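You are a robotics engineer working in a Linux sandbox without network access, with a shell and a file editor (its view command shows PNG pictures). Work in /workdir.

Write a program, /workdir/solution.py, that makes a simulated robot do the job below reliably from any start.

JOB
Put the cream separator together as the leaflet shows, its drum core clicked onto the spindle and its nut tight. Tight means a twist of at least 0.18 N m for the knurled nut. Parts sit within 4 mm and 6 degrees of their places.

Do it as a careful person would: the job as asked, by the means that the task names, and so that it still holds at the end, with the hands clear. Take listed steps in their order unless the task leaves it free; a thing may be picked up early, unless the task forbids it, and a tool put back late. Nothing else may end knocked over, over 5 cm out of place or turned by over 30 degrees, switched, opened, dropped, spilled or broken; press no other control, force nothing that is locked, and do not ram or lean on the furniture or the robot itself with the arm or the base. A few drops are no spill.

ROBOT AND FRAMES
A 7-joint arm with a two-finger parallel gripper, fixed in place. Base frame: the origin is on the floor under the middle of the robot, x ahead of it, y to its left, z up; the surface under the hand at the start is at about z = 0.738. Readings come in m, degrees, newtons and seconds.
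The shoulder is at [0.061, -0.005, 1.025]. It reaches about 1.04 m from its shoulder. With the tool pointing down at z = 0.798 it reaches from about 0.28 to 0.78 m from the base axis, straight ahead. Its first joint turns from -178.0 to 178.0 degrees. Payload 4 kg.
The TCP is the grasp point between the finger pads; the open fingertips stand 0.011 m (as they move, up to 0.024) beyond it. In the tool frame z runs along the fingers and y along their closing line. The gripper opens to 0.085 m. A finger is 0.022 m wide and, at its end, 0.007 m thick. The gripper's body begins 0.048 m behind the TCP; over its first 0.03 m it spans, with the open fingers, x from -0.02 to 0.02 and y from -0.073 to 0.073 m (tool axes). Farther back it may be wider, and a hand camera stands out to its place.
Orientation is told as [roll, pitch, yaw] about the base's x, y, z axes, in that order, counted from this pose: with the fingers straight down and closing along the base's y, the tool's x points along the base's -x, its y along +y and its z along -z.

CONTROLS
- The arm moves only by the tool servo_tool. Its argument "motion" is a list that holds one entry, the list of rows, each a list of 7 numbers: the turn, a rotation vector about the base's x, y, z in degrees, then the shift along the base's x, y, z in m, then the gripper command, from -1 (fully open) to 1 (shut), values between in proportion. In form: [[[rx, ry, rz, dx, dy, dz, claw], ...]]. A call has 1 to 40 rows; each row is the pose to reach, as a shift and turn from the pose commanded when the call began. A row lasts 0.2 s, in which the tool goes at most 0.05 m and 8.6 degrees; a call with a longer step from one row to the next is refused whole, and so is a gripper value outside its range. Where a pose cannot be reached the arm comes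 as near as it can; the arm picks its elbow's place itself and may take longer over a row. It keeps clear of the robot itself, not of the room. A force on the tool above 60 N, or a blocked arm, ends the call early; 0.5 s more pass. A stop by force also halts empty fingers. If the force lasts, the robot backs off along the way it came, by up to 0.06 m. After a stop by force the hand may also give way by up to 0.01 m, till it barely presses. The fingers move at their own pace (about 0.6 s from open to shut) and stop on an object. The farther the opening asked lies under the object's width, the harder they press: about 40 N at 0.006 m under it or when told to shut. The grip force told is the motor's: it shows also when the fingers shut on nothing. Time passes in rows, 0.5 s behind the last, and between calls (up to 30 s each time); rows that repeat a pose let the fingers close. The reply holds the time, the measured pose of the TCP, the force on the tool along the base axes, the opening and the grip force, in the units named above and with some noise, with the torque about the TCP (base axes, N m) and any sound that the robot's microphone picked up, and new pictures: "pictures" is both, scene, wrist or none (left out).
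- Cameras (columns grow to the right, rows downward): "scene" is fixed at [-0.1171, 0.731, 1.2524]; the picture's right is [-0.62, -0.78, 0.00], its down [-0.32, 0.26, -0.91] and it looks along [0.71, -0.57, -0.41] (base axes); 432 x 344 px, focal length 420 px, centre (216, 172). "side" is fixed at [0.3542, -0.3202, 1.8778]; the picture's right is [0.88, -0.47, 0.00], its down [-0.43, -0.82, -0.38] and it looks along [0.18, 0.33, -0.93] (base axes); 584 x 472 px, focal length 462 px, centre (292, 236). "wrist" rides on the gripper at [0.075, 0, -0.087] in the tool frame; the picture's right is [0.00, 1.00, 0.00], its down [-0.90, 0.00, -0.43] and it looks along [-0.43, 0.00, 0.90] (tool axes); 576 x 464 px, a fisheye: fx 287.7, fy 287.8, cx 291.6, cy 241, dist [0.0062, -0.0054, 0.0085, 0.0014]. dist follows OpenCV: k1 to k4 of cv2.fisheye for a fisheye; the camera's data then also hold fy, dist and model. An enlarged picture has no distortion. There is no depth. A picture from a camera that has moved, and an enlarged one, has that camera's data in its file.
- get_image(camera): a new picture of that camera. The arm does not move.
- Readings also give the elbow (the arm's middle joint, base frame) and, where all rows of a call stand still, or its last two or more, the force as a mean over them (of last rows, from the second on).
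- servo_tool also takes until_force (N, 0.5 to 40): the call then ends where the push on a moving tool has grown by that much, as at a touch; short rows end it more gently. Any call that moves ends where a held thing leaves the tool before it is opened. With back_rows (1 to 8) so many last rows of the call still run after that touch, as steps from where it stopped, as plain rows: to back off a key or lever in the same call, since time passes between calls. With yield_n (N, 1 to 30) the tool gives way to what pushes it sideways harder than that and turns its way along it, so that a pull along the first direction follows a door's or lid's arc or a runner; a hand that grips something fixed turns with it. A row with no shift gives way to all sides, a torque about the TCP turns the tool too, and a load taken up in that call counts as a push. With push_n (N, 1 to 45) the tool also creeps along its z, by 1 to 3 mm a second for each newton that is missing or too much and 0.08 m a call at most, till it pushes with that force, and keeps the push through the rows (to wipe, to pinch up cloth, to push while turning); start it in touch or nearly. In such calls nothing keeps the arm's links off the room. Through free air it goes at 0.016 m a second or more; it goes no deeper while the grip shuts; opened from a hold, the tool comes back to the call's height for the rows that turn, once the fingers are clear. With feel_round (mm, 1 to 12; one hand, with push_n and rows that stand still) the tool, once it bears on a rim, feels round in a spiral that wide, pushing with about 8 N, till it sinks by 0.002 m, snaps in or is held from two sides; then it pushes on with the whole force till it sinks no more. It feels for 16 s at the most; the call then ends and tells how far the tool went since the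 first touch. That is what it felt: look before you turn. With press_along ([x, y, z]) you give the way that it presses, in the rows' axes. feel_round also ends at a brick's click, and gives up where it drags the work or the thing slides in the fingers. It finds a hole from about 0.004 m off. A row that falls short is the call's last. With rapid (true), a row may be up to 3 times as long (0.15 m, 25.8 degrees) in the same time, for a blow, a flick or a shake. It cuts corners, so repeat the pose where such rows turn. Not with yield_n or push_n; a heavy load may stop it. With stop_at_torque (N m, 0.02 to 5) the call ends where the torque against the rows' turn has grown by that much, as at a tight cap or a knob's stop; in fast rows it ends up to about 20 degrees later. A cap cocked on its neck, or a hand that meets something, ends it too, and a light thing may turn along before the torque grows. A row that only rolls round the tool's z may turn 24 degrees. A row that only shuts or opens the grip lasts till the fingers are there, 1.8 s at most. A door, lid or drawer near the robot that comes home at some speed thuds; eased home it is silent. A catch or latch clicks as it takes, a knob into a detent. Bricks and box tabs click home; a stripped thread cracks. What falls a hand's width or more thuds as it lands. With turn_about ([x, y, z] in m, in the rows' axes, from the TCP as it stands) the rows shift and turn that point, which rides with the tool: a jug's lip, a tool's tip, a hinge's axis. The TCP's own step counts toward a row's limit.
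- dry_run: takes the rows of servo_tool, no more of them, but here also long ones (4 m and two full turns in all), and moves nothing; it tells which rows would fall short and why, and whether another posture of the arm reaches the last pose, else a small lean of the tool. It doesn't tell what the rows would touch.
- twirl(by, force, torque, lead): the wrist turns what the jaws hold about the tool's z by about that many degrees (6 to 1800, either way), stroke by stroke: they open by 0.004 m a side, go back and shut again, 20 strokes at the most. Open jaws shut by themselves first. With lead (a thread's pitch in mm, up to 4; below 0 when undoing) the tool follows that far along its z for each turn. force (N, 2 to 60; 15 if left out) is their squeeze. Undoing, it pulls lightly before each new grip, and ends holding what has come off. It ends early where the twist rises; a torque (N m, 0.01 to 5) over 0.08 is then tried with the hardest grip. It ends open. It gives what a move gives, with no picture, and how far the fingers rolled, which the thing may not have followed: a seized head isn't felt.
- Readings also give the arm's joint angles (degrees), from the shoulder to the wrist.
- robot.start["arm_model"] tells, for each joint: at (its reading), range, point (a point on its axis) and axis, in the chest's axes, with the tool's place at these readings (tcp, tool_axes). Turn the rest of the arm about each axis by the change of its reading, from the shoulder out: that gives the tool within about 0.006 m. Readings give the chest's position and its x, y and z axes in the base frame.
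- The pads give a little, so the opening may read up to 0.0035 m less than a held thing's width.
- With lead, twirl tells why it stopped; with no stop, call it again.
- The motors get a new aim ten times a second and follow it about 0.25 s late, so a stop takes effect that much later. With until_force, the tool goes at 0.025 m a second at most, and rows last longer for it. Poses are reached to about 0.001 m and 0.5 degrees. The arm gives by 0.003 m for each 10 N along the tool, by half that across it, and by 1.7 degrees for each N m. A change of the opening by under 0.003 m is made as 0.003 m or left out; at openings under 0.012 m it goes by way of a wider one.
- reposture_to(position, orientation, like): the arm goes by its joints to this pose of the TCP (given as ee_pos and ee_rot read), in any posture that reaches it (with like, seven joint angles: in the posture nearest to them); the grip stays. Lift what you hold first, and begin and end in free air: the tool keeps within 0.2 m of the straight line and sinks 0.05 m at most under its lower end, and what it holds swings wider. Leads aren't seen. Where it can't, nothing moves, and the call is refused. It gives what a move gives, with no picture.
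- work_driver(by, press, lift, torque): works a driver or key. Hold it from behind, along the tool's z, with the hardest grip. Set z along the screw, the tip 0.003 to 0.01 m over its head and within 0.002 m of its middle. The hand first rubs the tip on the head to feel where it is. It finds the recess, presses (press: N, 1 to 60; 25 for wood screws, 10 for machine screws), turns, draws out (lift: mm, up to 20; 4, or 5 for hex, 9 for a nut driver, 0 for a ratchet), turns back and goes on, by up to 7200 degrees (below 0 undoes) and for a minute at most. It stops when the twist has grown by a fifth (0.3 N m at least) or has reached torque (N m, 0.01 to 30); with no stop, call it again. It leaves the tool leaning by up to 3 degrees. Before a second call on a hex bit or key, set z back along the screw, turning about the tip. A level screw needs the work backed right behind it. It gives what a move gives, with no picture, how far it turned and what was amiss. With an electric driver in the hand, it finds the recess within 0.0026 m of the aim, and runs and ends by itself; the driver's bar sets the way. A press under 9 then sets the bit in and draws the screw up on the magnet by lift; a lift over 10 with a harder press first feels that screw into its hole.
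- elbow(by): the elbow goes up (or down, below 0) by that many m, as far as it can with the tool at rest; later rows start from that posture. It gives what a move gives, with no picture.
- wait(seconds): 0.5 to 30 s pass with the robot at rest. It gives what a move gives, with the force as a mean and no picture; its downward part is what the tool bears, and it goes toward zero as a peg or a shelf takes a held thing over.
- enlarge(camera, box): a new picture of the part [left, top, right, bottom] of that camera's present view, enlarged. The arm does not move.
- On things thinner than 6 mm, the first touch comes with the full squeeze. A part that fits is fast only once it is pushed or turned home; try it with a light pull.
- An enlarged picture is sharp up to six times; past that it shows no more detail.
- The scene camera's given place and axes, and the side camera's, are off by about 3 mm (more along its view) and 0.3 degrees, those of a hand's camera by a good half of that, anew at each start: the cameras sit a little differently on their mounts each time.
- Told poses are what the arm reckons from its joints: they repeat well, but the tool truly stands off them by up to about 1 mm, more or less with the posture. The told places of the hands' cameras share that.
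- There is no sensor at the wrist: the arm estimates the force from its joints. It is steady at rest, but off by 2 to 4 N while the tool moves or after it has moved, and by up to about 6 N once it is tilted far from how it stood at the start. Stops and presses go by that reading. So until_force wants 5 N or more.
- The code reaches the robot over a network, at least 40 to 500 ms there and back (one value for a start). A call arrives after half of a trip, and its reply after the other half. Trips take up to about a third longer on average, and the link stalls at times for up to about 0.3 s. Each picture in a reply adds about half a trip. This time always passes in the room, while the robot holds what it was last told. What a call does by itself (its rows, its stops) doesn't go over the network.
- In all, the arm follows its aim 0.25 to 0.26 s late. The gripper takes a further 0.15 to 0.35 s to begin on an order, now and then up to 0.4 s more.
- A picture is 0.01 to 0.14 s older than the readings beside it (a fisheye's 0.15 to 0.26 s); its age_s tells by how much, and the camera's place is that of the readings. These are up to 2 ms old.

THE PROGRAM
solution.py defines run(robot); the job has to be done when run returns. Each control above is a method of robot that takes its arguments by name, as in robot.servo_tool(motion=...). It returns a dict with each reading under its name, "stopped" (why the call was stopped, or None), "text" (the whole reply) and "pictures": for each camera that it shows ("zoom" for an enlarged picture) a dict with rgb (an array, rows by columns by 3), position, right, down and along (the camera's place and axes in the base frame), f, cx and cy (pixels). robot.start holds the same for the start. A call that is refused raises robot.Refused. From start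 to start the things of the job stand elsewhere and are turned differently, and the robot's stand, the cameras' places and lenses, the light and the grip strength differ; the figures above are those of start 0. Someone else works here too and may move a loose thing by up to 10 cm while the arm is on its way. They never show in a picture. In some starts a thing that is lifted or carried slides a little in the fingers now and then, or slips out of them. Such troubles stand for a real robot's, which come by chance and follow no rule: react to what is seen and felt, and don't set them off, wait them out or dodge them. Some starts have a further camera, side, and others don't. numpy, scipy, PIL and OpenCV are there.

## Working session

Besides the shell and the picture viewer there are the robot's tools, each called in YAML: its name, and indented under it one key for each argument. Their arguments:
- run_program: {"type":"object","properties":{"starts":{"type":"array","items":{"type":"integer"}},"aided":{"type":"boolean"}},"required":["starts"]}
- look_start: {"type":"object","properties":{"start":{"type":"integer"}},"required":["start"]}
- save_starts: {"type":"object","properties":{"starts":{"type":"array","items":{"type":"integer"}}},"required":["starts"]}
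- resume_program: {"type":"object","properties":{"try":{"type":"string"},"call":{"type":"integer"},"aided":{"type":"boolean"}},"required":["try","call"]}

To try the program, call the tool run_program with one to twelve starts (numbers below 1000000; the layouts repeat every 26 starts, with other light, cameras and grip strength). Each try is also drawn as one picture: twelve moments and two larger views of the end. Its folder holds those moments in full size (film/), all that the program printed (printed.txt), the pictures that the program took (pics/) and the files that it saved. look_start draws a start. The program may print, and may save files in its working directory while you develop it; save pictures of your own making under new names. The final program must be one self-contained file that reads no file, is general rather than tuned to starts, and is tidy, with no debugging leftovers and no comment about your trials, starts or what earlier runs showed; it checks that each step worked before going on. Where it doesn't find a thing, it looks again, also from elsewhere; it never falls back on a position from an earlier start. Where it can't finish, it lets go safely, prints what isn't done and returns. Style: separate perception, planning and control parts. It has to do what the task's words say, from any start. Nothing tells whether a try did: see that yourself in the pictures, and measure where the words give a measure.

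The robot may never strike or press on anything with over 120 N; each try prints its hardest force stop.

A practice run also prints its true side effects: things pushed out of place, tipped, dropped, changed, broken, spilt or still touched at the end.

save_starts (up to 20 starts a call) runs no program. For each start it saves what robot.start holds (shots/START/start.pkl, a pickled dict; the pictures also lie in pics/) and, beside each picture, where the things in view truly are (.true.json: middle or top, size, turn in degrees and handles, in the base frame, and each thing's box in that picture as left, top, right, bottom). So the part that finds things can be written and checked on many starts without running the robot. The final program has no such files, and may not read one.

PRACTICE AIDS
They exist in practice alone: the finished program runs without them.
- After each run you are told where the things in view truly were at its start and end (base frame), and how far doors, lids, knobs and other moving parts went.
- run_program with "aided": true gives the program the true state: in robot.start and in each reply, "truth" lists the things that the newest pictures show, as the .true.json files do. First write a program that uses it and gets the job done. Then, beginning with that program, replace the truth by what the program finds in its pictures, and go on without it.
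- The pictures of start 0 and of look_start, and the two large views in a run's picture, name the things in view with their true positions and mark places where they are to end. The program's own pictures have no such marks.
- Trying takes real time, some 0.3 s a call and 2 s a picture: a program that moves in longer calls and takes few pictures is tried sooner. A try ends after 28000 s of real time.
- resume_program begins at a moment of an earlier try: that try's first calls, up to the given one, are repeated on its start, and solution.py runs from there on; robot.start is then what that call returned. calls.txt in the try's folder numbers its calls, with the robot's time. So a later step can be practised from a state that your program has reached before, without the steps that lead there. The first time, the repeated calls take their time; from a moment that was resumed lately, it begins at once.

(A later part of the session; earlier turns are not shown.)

run_program:
  starts: [71,72,73,74,75,76,77,78,79,80,81,82]

```text
start 71: the program ran to its end; ended at 802 s after 350 calls; force stops 0; side effects: none; picture: runs/051_start71/film.png
truly, at the start (base frame, m): cone disc middle [0.494, 0.187, 0.745], turned -31.0 degrees; cone disc middle [0.56, 0.056, 0.745], turned 75.0 degrees; cone disc middle [0.804, -0.073, 0.745], turned 164.0 degrees; drum hood middle [0.373, 0.241, 0.764], turned 80.0 degrees; milk spout middle [0.264, 0.413, 0.746], turned 137.0 degrees; cream spout middle [0.812, 0.146, 0.746], turned -37.0 degrees; float chamber middle [0.405, 0.488, 0.766], turned -133.0 degrees; orange float middle [0.606, 0.224, 0.743], turned 74.0 degrees; milk hopper middle [0.117, 0.612, 0.769], turned 46.0 degrees; red stopper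 middle [0.712, 0.08, 0.779], turned 94.0 degrees; drum core middle [0.697, 0.278, 0.776], turned -47.0 degrees; knurled nut middle [0.669, -0.04, 0.736], turned -71.0 degrees
truly, at the end (base frame, m): cone disc middle [0.521, 0.347, 0.832], turned -30.0 degrees; cone disc middle [0.522, 0.348, 0.856], turned 105.0 degrees; cone disc middle [0.522, 0.347, 0.844], turned 175.0 degrees; drum hood middle [0.521, 0.347, 0.851], turned 66.0 degrees; milk spout middle [0.499, 0.369, 0.835], turned 136.0 degrees; cream spout middle [0.544, 0.326, 0.861], turned -44.0 degrees; float chamber middle [0.521, 0.347, 0.907], turned 153.0 degrees; orange float middle [0.522, 0.347, 0.921], turned 45.0 degrees; milk hopper middle [0.521, 0.347, 0.976], turned -2.0 degrees; red stopper middle [0.522, 0.348, 0.99], turned 136.0 degrees; drum core middle [0.521, 0.348, 0.855], turned 14.0 degrees; knurled nut middle [0.521, 0.348, 0.891], turned -52.0 degrees
The cream separator is put together.

start 72: the program ran to its end; ended at 833 s after 352 calls; force stops 0; side effects: none; picture: runs/051_start72/film.png
truly, at the start (base frame, m): cone disc middle [0.543, 0.207, 0.757], turned -121.0 degrees; cone disc middle [0.759, -0.049, 0.757], turned 15.0 degrees; cone disc middle [0.491, 0.107, 0.757], turned 73.0 degrees; drum hood middle [0.358, 0.185, 0.777], turned 82.0 degrees; milk spout middle [0.221, 0.392, 0.758], turned 140.0 degrees; cream spout middle [0.8, 0.127, 0.758], turned -38.0 degrees; float chamber middle [0.428, 0.459, 0.778], turned -42.0 degrees; orange float middle [0.395, 0.324, 0.755], turned -59.0 degrees; milk hopper middle [0.268, 0.613, 0.781], turned -44.0 degrees; red stopper middle [0.625, 0.177, 0.791], turned 46.0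 degrees; drum core middle [0.669, 0.26, 0.789], turned 54.0 degrees; knurled nut middle [0.709, 0.027, 0.748], turned -102.0 degrees
truly, at the end (base frame, m): cone disc middle [0.519, 0.333, 0.857], turned -31.0 degrees; cone disc middle [0.52, 0.333, 0.869], turned 45.0 degrees; cone disc middle [0.52, 0.333, 0.845], turned 89.0 degrees; drum hood middle [0.52, 0.333, 0.863], turned 83.0 degrees; milk spout middle [0.496, 0.356, 0.847], turned 137.0 degrees; cream spout middle [0.542, 0.312, 0.873], turned -44.0 degrees; float chamber middle [0.52, 0.333, 0.919], turned -131.0 degrees; orange float middle [0.519, 0.333, 0.934], turned 152.0 degrees; milk hopper middle [0.519, 0.333, 0.988], turned -26.0 degrees; red stopper middle [0.52, 0.333, 1.002], turned 137.0 degrees; drum core middle [0.519, 0.333, 0.867], turned 115.0 degrees; knurled nut middle [0.519, 0.333, 0.904], turned -85.0 degrees
The cream separator is put together.

start 73: the program ran to its end; ended at 920 s after 361 calls; force stops 0; side effects: none; picture: runs/051_start73/film.png
truly, at the start (base frame, m): cone disc middle [0.479, 0.087, 0.748], turned -44.0 degrees; cone disc middle [0.711, -0.139, 0.748], turned 135.0 degrees; cone disc middle [0.605, -0.031, 0.748], turned -93.0 degrees; drum hood middle [0.398, 0.16, 0.768], turned 139.0 degrees; milk spout middle [0.206, 0.326, 0.749], turned 145.0 degrees; cream spout middle [0.801, 0.1, 0.749], turned -36.0 degrees; float chamber middle [0.397, 0.419, 0.769], turned -32.0 degrees; orange float middle [0.355, 0.26, 0.746], turned -50.0 degrees; milk hopper middle [0.255, 0.534, 0.772], turned -41.0 degrees; red stopper middle [0.668, 0.063, 0.782], turned 126.0 degrees; drum core middle [0.666, 0.213, 0.78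], turned 170.0 degrees; knurled nut middle [0.559, 0.166, 0.739], turned -79.0 degrees; separator leaflet middle [0.424, 0.659, 0.866], turned -43.0 degrees
truly, at the end (base frame, m): cone disc middle [0.499, 0.282, 0.848], turned -160.0 degrees; cone disc middle [0.499, 0.283, 0.86], turned 34.0 degrees; cone disc middle [0.499, 0.283, 0.836], turned 165.0 degrees; drum hood middle [0.5, 0.283, 0.854], turned -8.0 degrees; milk spout middle [0.474, 0.302, 0.838], turned 141.0 degrees; cream spout middle [0.524, 0.263, 0.864], turned -40.0 degrees; float chamber middle [0.499, 0.283, 0.91], turned -118.0 degrees; orange float middle [0.5, 0.283, 0.925], turned 29.0 degrees; milk hopper middle [0.5, 0.284, 0.979], turned -53.0 degrees; red stopper middle [0.501, 0.284, 0.993], turned 139.0 degrees; drum core middle [0.5, 0.283, 0.858], turned 175.0 degrees; knurled nut middle [0.5, 0.283, 0.895], turned -150.0 degrees
The cream separator is put together.

start 74: the program ran to its end; ended at 1518 s after 617 calls; force stops 0; side effects: none; picture: runs/051_start74/film.png
truly, at the start (base frame, m): cone disc middle [0.456, 0.158, 0.751], turned -112.0 degrees; cone disc middle [0.589, 0.256, 0.751], turned 138.0 degrees; cone disc middle [0.724, 0.008, 0.751], turned 15.0 degrees; drum hood middle [0.332, 0.188, 0.77], turned 42.0 degrees; milk spout middle [0.216, 0.332, 0.752], turned 146.0 degrees; cream spout middle [0.903, 0.102, 0.752], turned -50.0 degrees; float chamber middle [0.39, 0.452, 0.772], turned -26.0 degrees; orange float middle [0.384, 0.291, 0.749], turned -25.0 degrees; milk hopper middle [0.194, 0.559, 0.775], turned -35.0 degrees; red stopper middle [0.507, 0.216, 0.785], turned 95.0 degrees; drum core middle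 [0.697, 0.237, 0.782], turned -37.0 degrees; knurled nut middle [0.824, -0.122, 0.742], turned 159.0 degrees; separator leaflet middle [0.396, 0.676, 0.868], turned -34.0 degrees
truly, at the end (base frame, m): cone disc middle [0.492, 0.326, 0.838], turned -86.0 degrees; cone disc middle [0.492, 0.325, 0.862], turned 114.0 degrees; cone disc middle [0.491, 0.325, 0.85], turned 53.0 degrees; drum hood middle [0.492, 0.325, 0.856], turned 54.0 degrees; milk spout middle [0.467, 0.342, 0.841], turned 146.0 degrees; cream spout middle [0.519, 0.308, 0.867], turned -34.0 degrees; float chamber middle [0.492, 0.325, 0.913], turned -120.0 degrees; orange float middle [0.492, 0.325, 0.927], turned -133.0 degrees; milk hopper middle [0.492, 0.325, 0.982], turned -52.0 degrees; red stopper middle [0.493, 0.325, 0.996], turned -34.0 degrees; drum core middle [0.492, 0.325, 0.86], turned 4.0 degrees; knurled nut middle [0.492, 0.325, 0.897], turned -141.0 degrees
Setback: stopped in row 8: the held thing left the tool; the commanded pose is now the measured one.
Setback: the cone disc isn't where it was.
The cream separator is put together.

start 75: the program ran to its end; ended at 973 s after 351 calls; force stops 0; side effects: none; picture: runs/051_start75/film.png
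truly, at the start (base frame, m): cone disc middle [0.519, 0.099, 0.748], turned -54.0 degrees; cone disc middle [0.675, 0.019, 0.748], turned 137.0 degrees; cone disc middle [0.755, -0.084, 0.748], turned -44.0 degrees; drum hood middle [0.472, 0.199, 0.767], turned -40.0 degrees; milk spout middle [0.243, 0.365, 0.749], turned -47.0 degrees; cream spout middle [0.883, 0.06, 0.749], turned -79.0 degrees; float chamber middle [0.467, 0.45, 0.769], turned -50.0 degrees; orange float middle [0.39, 0.273, 0.746], turned -24.0 degrees; milk hopper middle [0.275, 0.587, 0.772], turned -47.0 degrees; red stopper middle [0.564, 0.178, 0.782], turned 64.0 degrees; drum core middle [0.657, 0.237, 0.779], turned -4.0 degrees; knurled nut middle [0.793, 0.209, 0.739], turned -155.0 degrees
truly, at the end (base frame, m): cone disc middle [0.562, 0.32, 0.847], turned -36.0 degrees; cone disc middle [0.562, 0.32, 0.859], turned 171.0 degrees; cone disc middle [0.562, 0.32, 0.835], turned -11.0 degrees; drum hood middle [0.562, 0.32, 0.854], turned -37.0 degrees; milk spout middle [0.539, 0.342, 0.838], turned 138.0 degrees; cream spout middle [0.586, 0.298, 0.864], turned -42.0 degrees; float chamber middle [0.563, 0.319, 0.91], turned -136.0 degrees; orange float middle [0.563, 0.32, 0.924], turned -51.0 degrees; milk hopper middle [0.562, 0.32, 0.979], turned -74.0 degrees; red stopper middle [0.562, 0.32, 0.993], turned -42.0 degrees; drum core middle [0.562, 0.32, 0.858], turned 14.0 degrees; knurled nut middle [0.562, 0.32, 0.894], turned -122.0 degrees
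The cream separator is put together.

start 76: the program ran to its end; ended at 909 s after 380 calls; force stops 0; side effects: none; picture: runs/051_start76/film.png
truly, at the start (base frame, m): cone disc middle [0.567, 0.063, 0.754], turned -64.0 degrees; cone disc middle [0.648, 0.127, 0.754], turned -56.0 degrees; cone disc middle [0.706, -0.058, 0.754], turned -79.0 degrees; drum hood middle [0.484, 0.147, 0.773], turned 42.0 degrees; milk spout middle [0.302, 0.345, 0.755], turned -42.0 degrees; cream spout middle [0.944, -0.02, 0.755], turned 1.0 degrees; float chamber middle [0.527, 0.4, 0.775], turned -52.0 degrees; orange float middle [0.452, 0.269, 0.752], turned -44.0 degrees; milk hopper middle [0.359, 0.536, 0.778], turned -43.0 degrees; red stopper middle [0.657, 0.021, 0.788], turned 147.0 degrees; drum core middle [0.759, 0.237, 0.785], turned -69.0 degrees; knurled nut middle [0.826, -0.119, 0.745], turned -132.0 degrees
truly, at the end (base frame, m): cone disc middle [0.613, 0.278, 0.841], turned -32.0 degrees; cone disc middle [0.613, 0.277, 0.853], turned -40.0 degrees; cone disc middle [0.613, 0.277, 0.865], turned -46.0 degrees; drum hood middle [0.613, 0.276, 0.859], turned 58.0 degrees; milk spout middle [0.589, 0.299, 0.844], turned 137.0 degrees; cream spout middle [0.636, 0.256, 0.87], turned -42.0 degrees; float chamber middle [0.612, 0.277, 0.916], turned -94.0 degrees; orange float middle [0.613, 0.277, 0.93], turned -102.0 degrees; milk hopper middle [0.612, 0.277, 0.985], turned -60.0 degrees; red stopper middle [0.613, 0.278, 0.999], turned 137.0 degrees; drum core middle [0.613, 0.277, 0.863], turned -22.0 degrees; knurled nut middle [0.613, 0.277, 0.9], turned -100.0 degrees
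Setback: the cone disc isn't where it was.
The cream separator is put together.

start 77: the program ran to its end; ended at 806 s after 363 calls; force stops 0; side effects: none; picture: runs/051_start77/film.png
truly, at the start (base frame, m): cone disc middle [0.43, 0.123, 0.758], turned 4.0 degrees; cone disc middle [0.5, 0.047, 0.758], turned 52.0 degrees; cone disc middle [0.593, 0.003, 0.758], turned -79.0 degrees; drum hood middle [0.315, 0.207, 0.777], turned 72.0 degrees; milk spout middle [0.214, 0.362, 0.759], turned 143.0 degrees; cream spout middle [0.78, 0.113, 0.759], turned 122.0 degrees; float chamber middle [0.345, 0.456, 0.779], turned -129.0 degrees; orange float middle [0.53, 0.18, 0.756], turned 170.0 degrees; milk hopper middle [0.091, 0.571, 0.782], turned -33.0 degrees; red stopper middle [0.386, 0.263, 0.792], turned -55.0 degrees; drum core middle [0.626, 0.244, 0.789], turned 135.0 degrees; knurled nut middle [0.699, -0.006, 0.749], turned 64.0 degrees
truly, at the end (base frame, m): cone disc middle [0.478, 0.332, 0.869], turned 26.0 degrees; cone disc middle [0.478, 0.332, 0.857], turned 89.0 degrees; cone disc middle [0.478, 0.332, 0.845], turned -43.0 degrees; drum hood middle [0.478, 0.332, 0.864], turned 64.0 degrees; milk spout middle [0.454, 0.352, 0.848], turned 139.0 degrees; cream spout middle [0.501, 0.311, 0.874], turned -41.0 degrees; float chamber middle [0.478, 0.332, 0.92], turned 161.0 degrees; orange float middle [0.478, 0.332, 0.934], turned -169.0 degrees; milk hopper middle [0.478, 0.332, 0.989], turned -69.0 degrees; red stopper middle [0.478, 0.332, 1.003], turned -39.0 degrees; drum core middle [0.477, 0.332, 0.868], turned 141.0 degrees
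The cream separator is put together.

start 78: the program ran to its end; ended at 924 s after 396 calls; force stops 0; side effects: none; picture: runs/051_start78/film.png
truly, at the start (base frame, m): cone disc middle [0.605, 0.179, 0.758], turned -107.0 degrees; cone disc middle [0.58, 0.07, 0.758], turned 27.0 degrees; cone disc middle [0.673, -0.017, 0.758], turned 170.0 degrees; drum hood middle [0.38, 0.228, 0.778], turned 141.0 degrees; milk spout middle [0.212, 0.328, 0.759], turned 143.0 degrees; cream spout middle [0.853, 0.081, 0.759], turned -160.0 degrees; float chamber middle [0.379, 0.447, 0.779], turned -31.0 degrees; orange float middle [0.503, 0.195, 0.756], turned -35.0 degrees; milk hopper middle [0.219, 0.543, 0.782], turned -32.0 degrees; red stopper middle [0.602, 0.315, 0.792], turned -47.0 degrees; drum core middle [0.688, 0.271, 0.79], turned -48.0 degrees; knurled nut middle [0.786, -0.074, 0.749], turned -171.0 degrees
truly, at the end (base frame, m): cone disc middle [0.516, 0.336, 0.869], turned -79.0 degrees; cone disc middle [0.517, 0.336, 0.845], turned 55.0 degrees; cone disc middle [0.516, 0.336, 0.857], turned -143.0 degrees; drum hood middle [0.517, 0.336, 0.864], turned 154.0 degrees; milk spout middle [0.49, 0.351, 0.848], turned 148.0 degrees; cream spout middle [0.543, 0.318, 0.874], turned -32.0 degrees; float chamber middle [0.516, 0.336, 0.92], turned -124.0 degrees; orange float middle [0.517, 0.335, 0.934], turned -23.0 degrees; milk hopper middle [0.516, 0.337, 0.989], turned -51.0 degrees; red stopper middle [0.516, 0.337, 1.003], turned -32.0 degrees; drum core middle [0.516, 0.336, 0.868], turned -6.0 degrees; knurled nut middle [0.516, 0.336, 0.904], turned -138.0 degrees
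Setback: stopped in row 8: the held thing left the tool; the commanded pose is now the measured one.
The cream separator is put together.

start 79: the program ran to its end; ended at 784 s after 350 calls; force stops 0; side effects: none; picture: runs/051_start79/film.png
truly, at the start (base frame, m): cone disc middle [0.614, 0.084, 0.758], turned 61.0 degrees; cone disc middle [0.526, -0.006, 0.758], turned 83.0 degrees; cone disc middle [0.646, -0.125, 0.758], turned -2.0 degrees; drum hood middle [0.438, 0.096, 0.778], turned 180.0 degrees; milk spout middle [0.317, 0.331, 0.759], turned 123.0 degrees; cream spout middle [0.834, -0.055, 0.759], turned 165.0 degrees; float chamber middle [0.513, 0.385, 0.779], turned -56.0 degrees; orange float middle [0.487, 0.219, 0.756], turned -43.0 degrees; milk hopper middle [0.387, 0.523, 0.782], turned -52.0 degrees; red stopper middle [0.743, 0.075, 0.792], turned -135.0 degrees; drum core middle [0.714, 0.231, 0.79], turned -160.0 degrees; knurled nut middle [0.738, -0.191, 0.749], turned -80.0 degrees
truly, at the end (base frame, m): cone disc middle [0.599, 0.229, 0.845], turned 85.0 degrees; cone disc middle [0.599, 0.229, 0.869], turned 105.0 degrees; cone disc middle [0.598, 0.229, 0.857], turned 34.0 degrees; drum hood middle [0.599, 0.229, 0.864], turned -172.0 degrees; milk spout middle [0.579, 0.254, 0.848], turned 128.0 degrees; cream spout middle [0.619, 0.204, 0.874], turned -52.0 degrees; float chamber middle [0.599, 0.229, 0.92], turned -139.0 degrees; orange float middle [0.6, 0.229, 0.934], turned 12.0 degrees; milk hopper middle [0.599, 0.23, 0.989], turned -60.0 degrees; red stopper middle [0.599, 0.23, 1.003], turned -52.0 degrees; drum core middle [0.599, 0.229, 0.868], turned -32.0 degrees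; knurled nut middle [0.599, 0.229, 0.904], turned -59.0 degrees
The cream separator is put together.

start 80: the program ran to its end; ended at 972 s after 461 calls; force stops 0; side effects: none; picture: runs/051_start80/film.png
truly, at the start (base frame, m): cone disc middle [0.391, 0.154, 0.758], turned 42.0 degrees; cone disc middle [0.488, -0.02, 0.758], turned 12.0 degrees; cone disc middle [0.563, -0.087, 0.758], turned 31.0 degrees; drum hood middle [0.546, 0.084, 0.777], turned -64.0 degrees; milk spout middle [0.248, 0.378, 0.759], turned 126.0 degrees; cream spout middle [0.746, 0.012, 0.759], turned -64.0 degrees; float chamber middle [0.46, 0.46, 0.779], turned -57.0 degrees; orange float middle [0.417, 0.279, 0.756], turned -70.0 degrees; milk hopper middle [0.342, 0.588, 0.782], turned -55.0 degrees; red stopper middle [0.65, -0.14, 0.792], turned 102.0 degrees; drum core middle [0.659, 0.171, 0.789], turned 71.0 degrees; knurled nut middle [0.704, -0.189, 0.749], turned 24.0 degrees
truly, at the end (base frame, m): cone disc middle [0.534, 0.253, 0.845], turned 44.0 degrees; cone disc middle [0.534, 0.253, 0.857], turned 35.0 degrees; cone disc middle [0.534, 0.253, 0.869], turned 79.0 degrees; drum hood middle [0.533, 0.253, 0.864], turned -43.0 degrees; milk spout middle [0.517, 0.279, 0.848], turned 123.0 degrees; cream spout middle [0.551, 0.226, 0.874], turned -57.0 degrees; float chamber middle [0.533, 0.253, 0.92], turned -130.0 degrees; orange float middle [0.535, 0.253, 0.934], turned -142.0 degrees; milk hopper middle [0.533, 0.253, 0.989], turned -64.0 degrees; red stopper middle [0.534, 0.253, 1.003], turned 123.0 degrees; drum core middle [0.534, 0.252, 0.868], turned 149.0 degrees; knurled nut middle [0.534, 0.252, 0.904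], turned 91.0 degrees
Setback: the cone disc isn't where it was.
Setback: stopped in row 1: the held thing left the tool; the commanded pose is now the measured one.
Setback: stopped in row 6: the held thing left the tool; the commanded pose is now the measured one.
The cream separator is put together.

start 81: the program ran to its end; ended at 914 s after 432 calls; force stops 0; side effects: none; picture: runs/051_start81/film.png
truly, at the start (base frame, m): cone disc middle [0.691, -0.037, 0.763], turned -71.0 degrees; cone disc middle [0.693, -0.18, 0.763], turned 36.0 degrees; cone disc middle [0.738, -0.272, 0.763], turned 33.0 degrees; drum hood middle [0.48, -0.021, 0.783], turned 160.0 degrees; milk spout middle [0.4, 0.243, 0.764], turned 124.0 degrees; cream spout middle [0.921, -0.266, 0.764], turned 146.0 degrees; float chamber middle [0.607, 0.278, 0.784], turned -57.0 degrees; orange float middle [0.554, 0.125, 0.761], turned -57.0 degrees; milk hopper middle [0.5, 0.424, 0.787], turned -58.0 degrees; red stopper middle [0.577, -0.118, 0.797], turned -40.0 degrees; drum core middle [0.804, 0.031, 0.795], turned 175.0 degrees; knurled nut middle [0.846, -0.102, 0.754], turned -130.0 degrees
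truly, at the end (base frame, m): cone disc middle [0.678, 0.109, 0.863], turned -68.0 degrees; cone disc middle [0.678, 0.109, 0.851], turned 24.0 degrees; cone disc middle [0.678, 0.109, 0.875], turned 51.0 degrees; drum hood middle [0.678, 0.109, 0.869], turned 163.0 degrees; milk spout middle [0.661, 0.135, 0.853], turned 123.0 degrees; cream spout middle [0.696, 0.082, 0.879], turned -59.0 degrees; float chamber middle [0.679, 0.11, 0.925], turned -131.0 degrees; orange float middle [0.678, 0.109, 0.94], turned -116.0 degrees; milk hopper middle [0.678, 0.11, 0.994], turned -74.0 degrees; red stopper middle [0.678, 0.11, 1.008], turned -57.0 degrees; drum core middle [0.678, 0.108, 0.873], turned -167.0 degrees; knurled nut middle [0.678, 0.108, 0.91], turned -143.0 degrees
Setback: the float chamber isn't where it was.
Setback: the red stopper doesn't sit as it should.
The cream separator is put together.

start 82: the program ran to its end; ended at 891 s after 364 calls; force stops 0; side effects: none; picture: runs/051_start82/film.png
truly, at the start (base frame, m): cone disc middle [0.625, -0.297, 0.747], turned 15.0 degrees; cone disc middle [0.46, -0.349, 0.747], turned -101.0 degrees; cone disc middle [0.541, -0.474, 0.747], turned 172.0 degrees; drum hood middle [0.474, -0.165, 0.767], turned -150.0 degrees; milk spout middle [0.531, 0.131, 0.748], turned 79.0 degrees; cream spout middle [0.7, -0.497, 0.748], turned -86.0 degrees; float chamber middle [0.721, 0.049, 0.768], turned -95.0 degrees; orange float middle [0.513, -0.049, 0.745], turned -93.0 degrees; milk hopper middle [0.716, 0.232, 0.771], turned -95.0 degrees; red stopper middle [0.592, -0.176, 0.781], turned -79.0 degrees; drum core middle [0.747, -0.249, 0.779], turned -8.0 degrees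; knurled nut middle [0.449, -0.485, 0.738], turned -126.0 degrees
truly, at the end (base frame, m): cone disc middle [0.671, -0.128, 0.858], turned 55.0 degrees; cone disc middle [0.671, -0.128, 0.834], turned -31.0 degrees; cone disc middle [0.672, -0.128, 0.846], turned -133.0 degrees; drum hood middle [0.671, -0.128, 0.853], turned -125.0 degrees; milk spout middle [0.675, -0.097, 0.837], turned 85.0 degrees; cream spout middle [0.669, -0.16, 0.863], turned -95.0 degrees; float chamber middle [0.671, -0.128, 0.909], turned -144.0 degrees; orange float middle [0.672, -0.129, 0.923], turned -128.0 degrees; milk hopper middle [0.672, -0.129, 0.978], turned -83.0 degrees; red stopper middle [0.672, -0.128, 0.992], turned -95.0 degrees; drum core middle [0.671, -0.128, 0.857], turned -163.0 degrees; knurled nut middle [0.671, -0.128, 0.893], turned -77.0 degrees
truly, parts that move: cherry stoner lever turns from 0 (shut) to 74 (open) degrees: -0 at the start, -0 to -0 on the way, -0 at the end
The cream separator is put together.
```

```bash
cd /workdir && ls runs/051_start77 && head -5 runs/051_start77/calls.txt && for s in 71 72 73 74 75 76 77 78 79 80 81 82; do echo "== $s"; grep -i -n "twirl\|snap\|click\|thud\|crack" runs/051_start$s/calls.txt | cut -c1-260; done
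```

```text
calls.txt
film
film.png
pics
printed.txt
solution.py
1 8.2 s reposture_to
2 9.2 s servo_tool
3 9.2 s get_image
4 11.9 s servo_tool
5 12.0 s get_image
== 71
175:175 420.7 s twirl
176:176 457.7 s twirl
== 72
177:177 440.4 s twirl
178:178 467.7 s twirl
== 73
174:174 474.1 s twirl
175:175 501.7 s twirl
== 74
442:442 1117.4 s twirl
443:443 1146.3 s twirl
== 75
176:176 503.0 s twirl
177:177 539.9 s twirl
== 76
205:205 504.5 s twirl
206:206 541.7 s twirl
== 77
176:176 415.9 s twirl
177:177 443.3 s twirl
== 78
208:208 505.0 s twirl
209:209 533.0 s twirl
== 79
176:176 411.6 s twirl
177:177 448.4 s twirl
== 80
240:240 531.5 s twirl
241:241 559.0 s twirl
== 81
176:176 405.3 s twirl
177:177 441.9 s twirl
== 82
176:176 462.5 s twirl
177:177 499.9 s twirl
```

View /workdir/runs/051_start77/film.png

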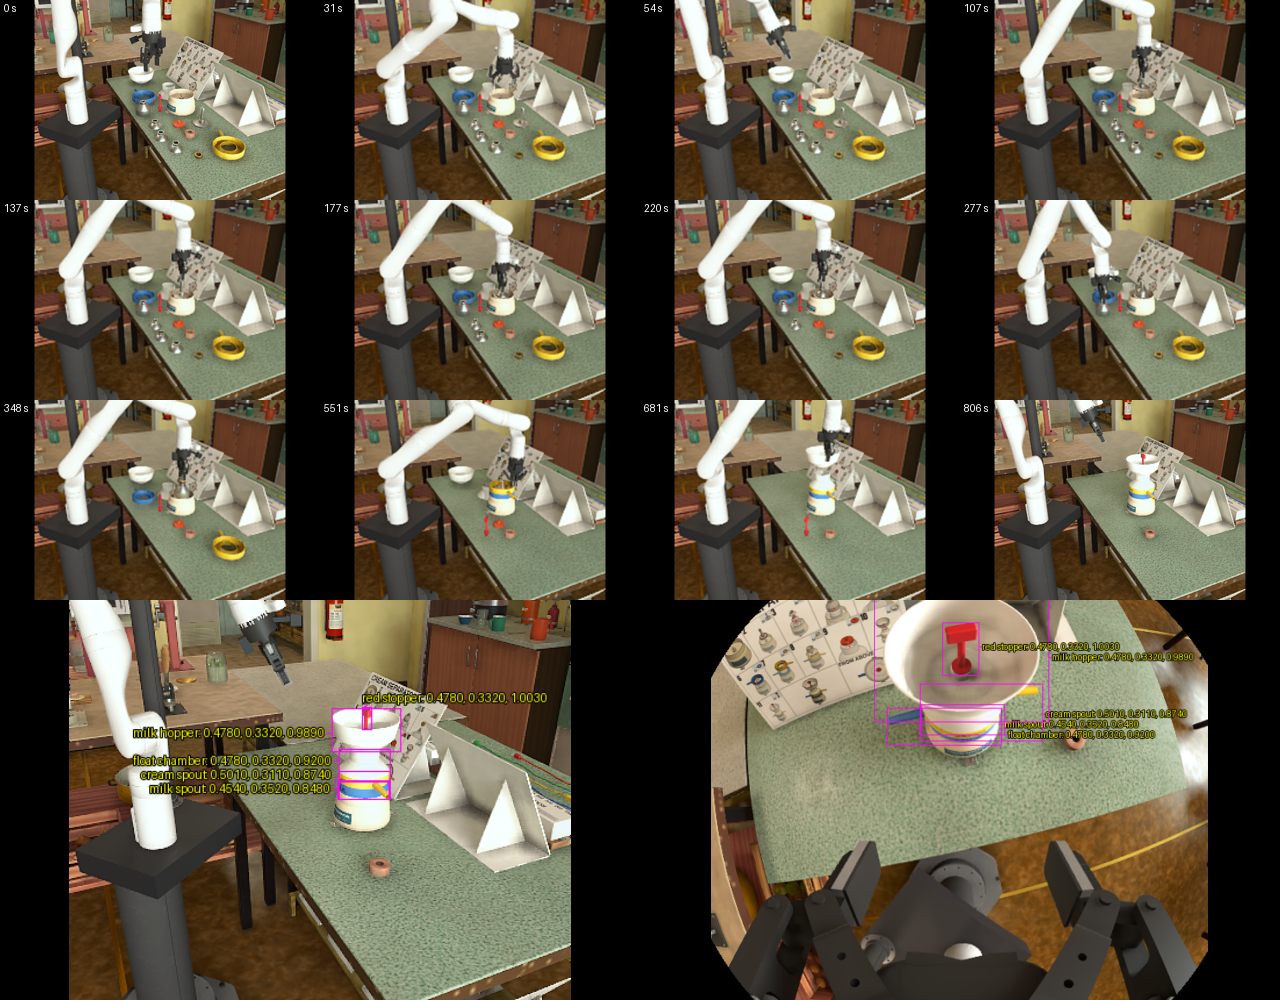

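```bash
cd /workdir && sed -n 174,192p runs/051_start77/calls.txt | tr '\n' ';'; echo; ls runs/051_start77/pics | grep png | tr '\n' ' ' | cut -c1-2500; echo; grep -n "get_image\|enlarge" runs/051_start77/calls.txt | awk '{print NR": "$0}' | awk -F'[: ]+' '$2>170 && $2<260' | tr '\n' ';'
```

```text
174 348.3 s servo_tool;175 350.1 s servo_tool;176 415.9 s twirl;177 443.3 s twirl;178 445.3 s servo_tool;179 446.6 s elbow;180 450.6 s servo_tool;181 450.7 s enlarge;182 451.7 s elbow;183 456.2 s servo_tool;184 456.2 s enlarge;185 461.1 s servo_tool;186 461.1 s enlarge;187 462.3 s servo_tool;188 465.6 s servo_tool;189 467.3 s servo_tool;190 469.1 s servo_tool;191 472.9 s servo_tool;192 472.9 s enlarge;
000_scene.png 000_side.png 000_wrist.png 004_wrist.png 006_wrist.png 009_zoom.png 010_zoom.png 012_zoom.png 015_zoom.png 017_zoom.png 020_zoom.png 022_zoom.png 027_zoom.png 031_zoom.png 037_wrist.png 039_wrist.png 042_wrist.png 044_wrist.png 047_wrist.png 049_wrist.png 052_wrist.png 054_wrist.png 057_zoom.png 065_zoom.png 075_zoom.png 078_zoom.png 092_zoom.png 096_zoom.png 099_zoom.png 106_zoom.png 115_zoom.png 119_zoom.png 121_zoom.png 129_zoom.png 138_zoom.png 141_zoom.png 144_zoom.png 150_zoom.png 160_zoom.png 163_zoom.png 165_zoom.png 172_zoom.png 181_zoom.png 184_zoom.png 187_zoom.png 193_zoom.png 202_zoom.png 205_zoom.png 217_zoom.png 220_zoom.png 222_zoom.png 229_zoom.png 236_zoom.png 243_zoom.png 251_zoom.png 255_zoom.png 257_zoom.png 263_zoom.png 272_zoom.png 275_zoom.png 277_zoom.png 284_zoom.png 292_zoom.png 295_zoom.png 298_zoom.png 299_zoom.png 303_zoom.png 306_zoom.png 308_zoom.png 314_zoom.png 323_zoom.png 326_zoom.png 328_zoom.png 335_zoom.png 343_zoom.png 346_zoom.png 349_zoom.png 350_zoom.png 353_zoom.png 356_zoom.png 360_zoom.png 362_zoom.png 368_zoom.png 376_zoom.png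 380_zoom.png 393_zoom.png 396_zoom.png 399_zoom.png 400_zoom.png 403_zoom.png 407_zoom.png 

45: 172:172 343.2 s enlarge;46: 181:181 450.7 s enlarge;47: 184:184 456.2 s enlarge;48: 186:186 461.1 s enlarge;49: 192:192 472.9 s enlarge;50: 199:199 486.1 s enlarge;51: 205:205 498.6 s enlarge;52: 213:213 516.1 s enlarge;53: 216:216 521.6 s enlarge;54: 218:218 528.6 s enlarge;55: 224:224 543.3 s enlarge;56: 232:232 562.6 s enlarge;57: 235:235 568.3 s enlarge;58: 237:237 572.9 s enlarge;59: 243:243 588.1 s enlarge;60: 251:251 602.2 s enlarge;61: 254:254 607.8 s enlarge;62: 257:257 613.0 s enlarge;63: 258:258 613.2 s enlarge;
```

```bash
cd /workdir && python3 - <<'EOF'
from PIL import Image, ImageDraw
names=['202','205','217','220','243','251']
W=Image.new('RGB',(420*3,420*2))
for i,n in enumerate(names):
    im=Image.open(f'runs/051_start77/pics/{n}_zoom.png').convert('RGB'); im.thumbnail((420,420)); ImageDraw.Draw(im).text((4,4),n,fill='red'); W.paste(im,(420*(i%3),420*(i//3)))
W.save('dev/nut77.png')
EOF
```

```text
(no output)
```

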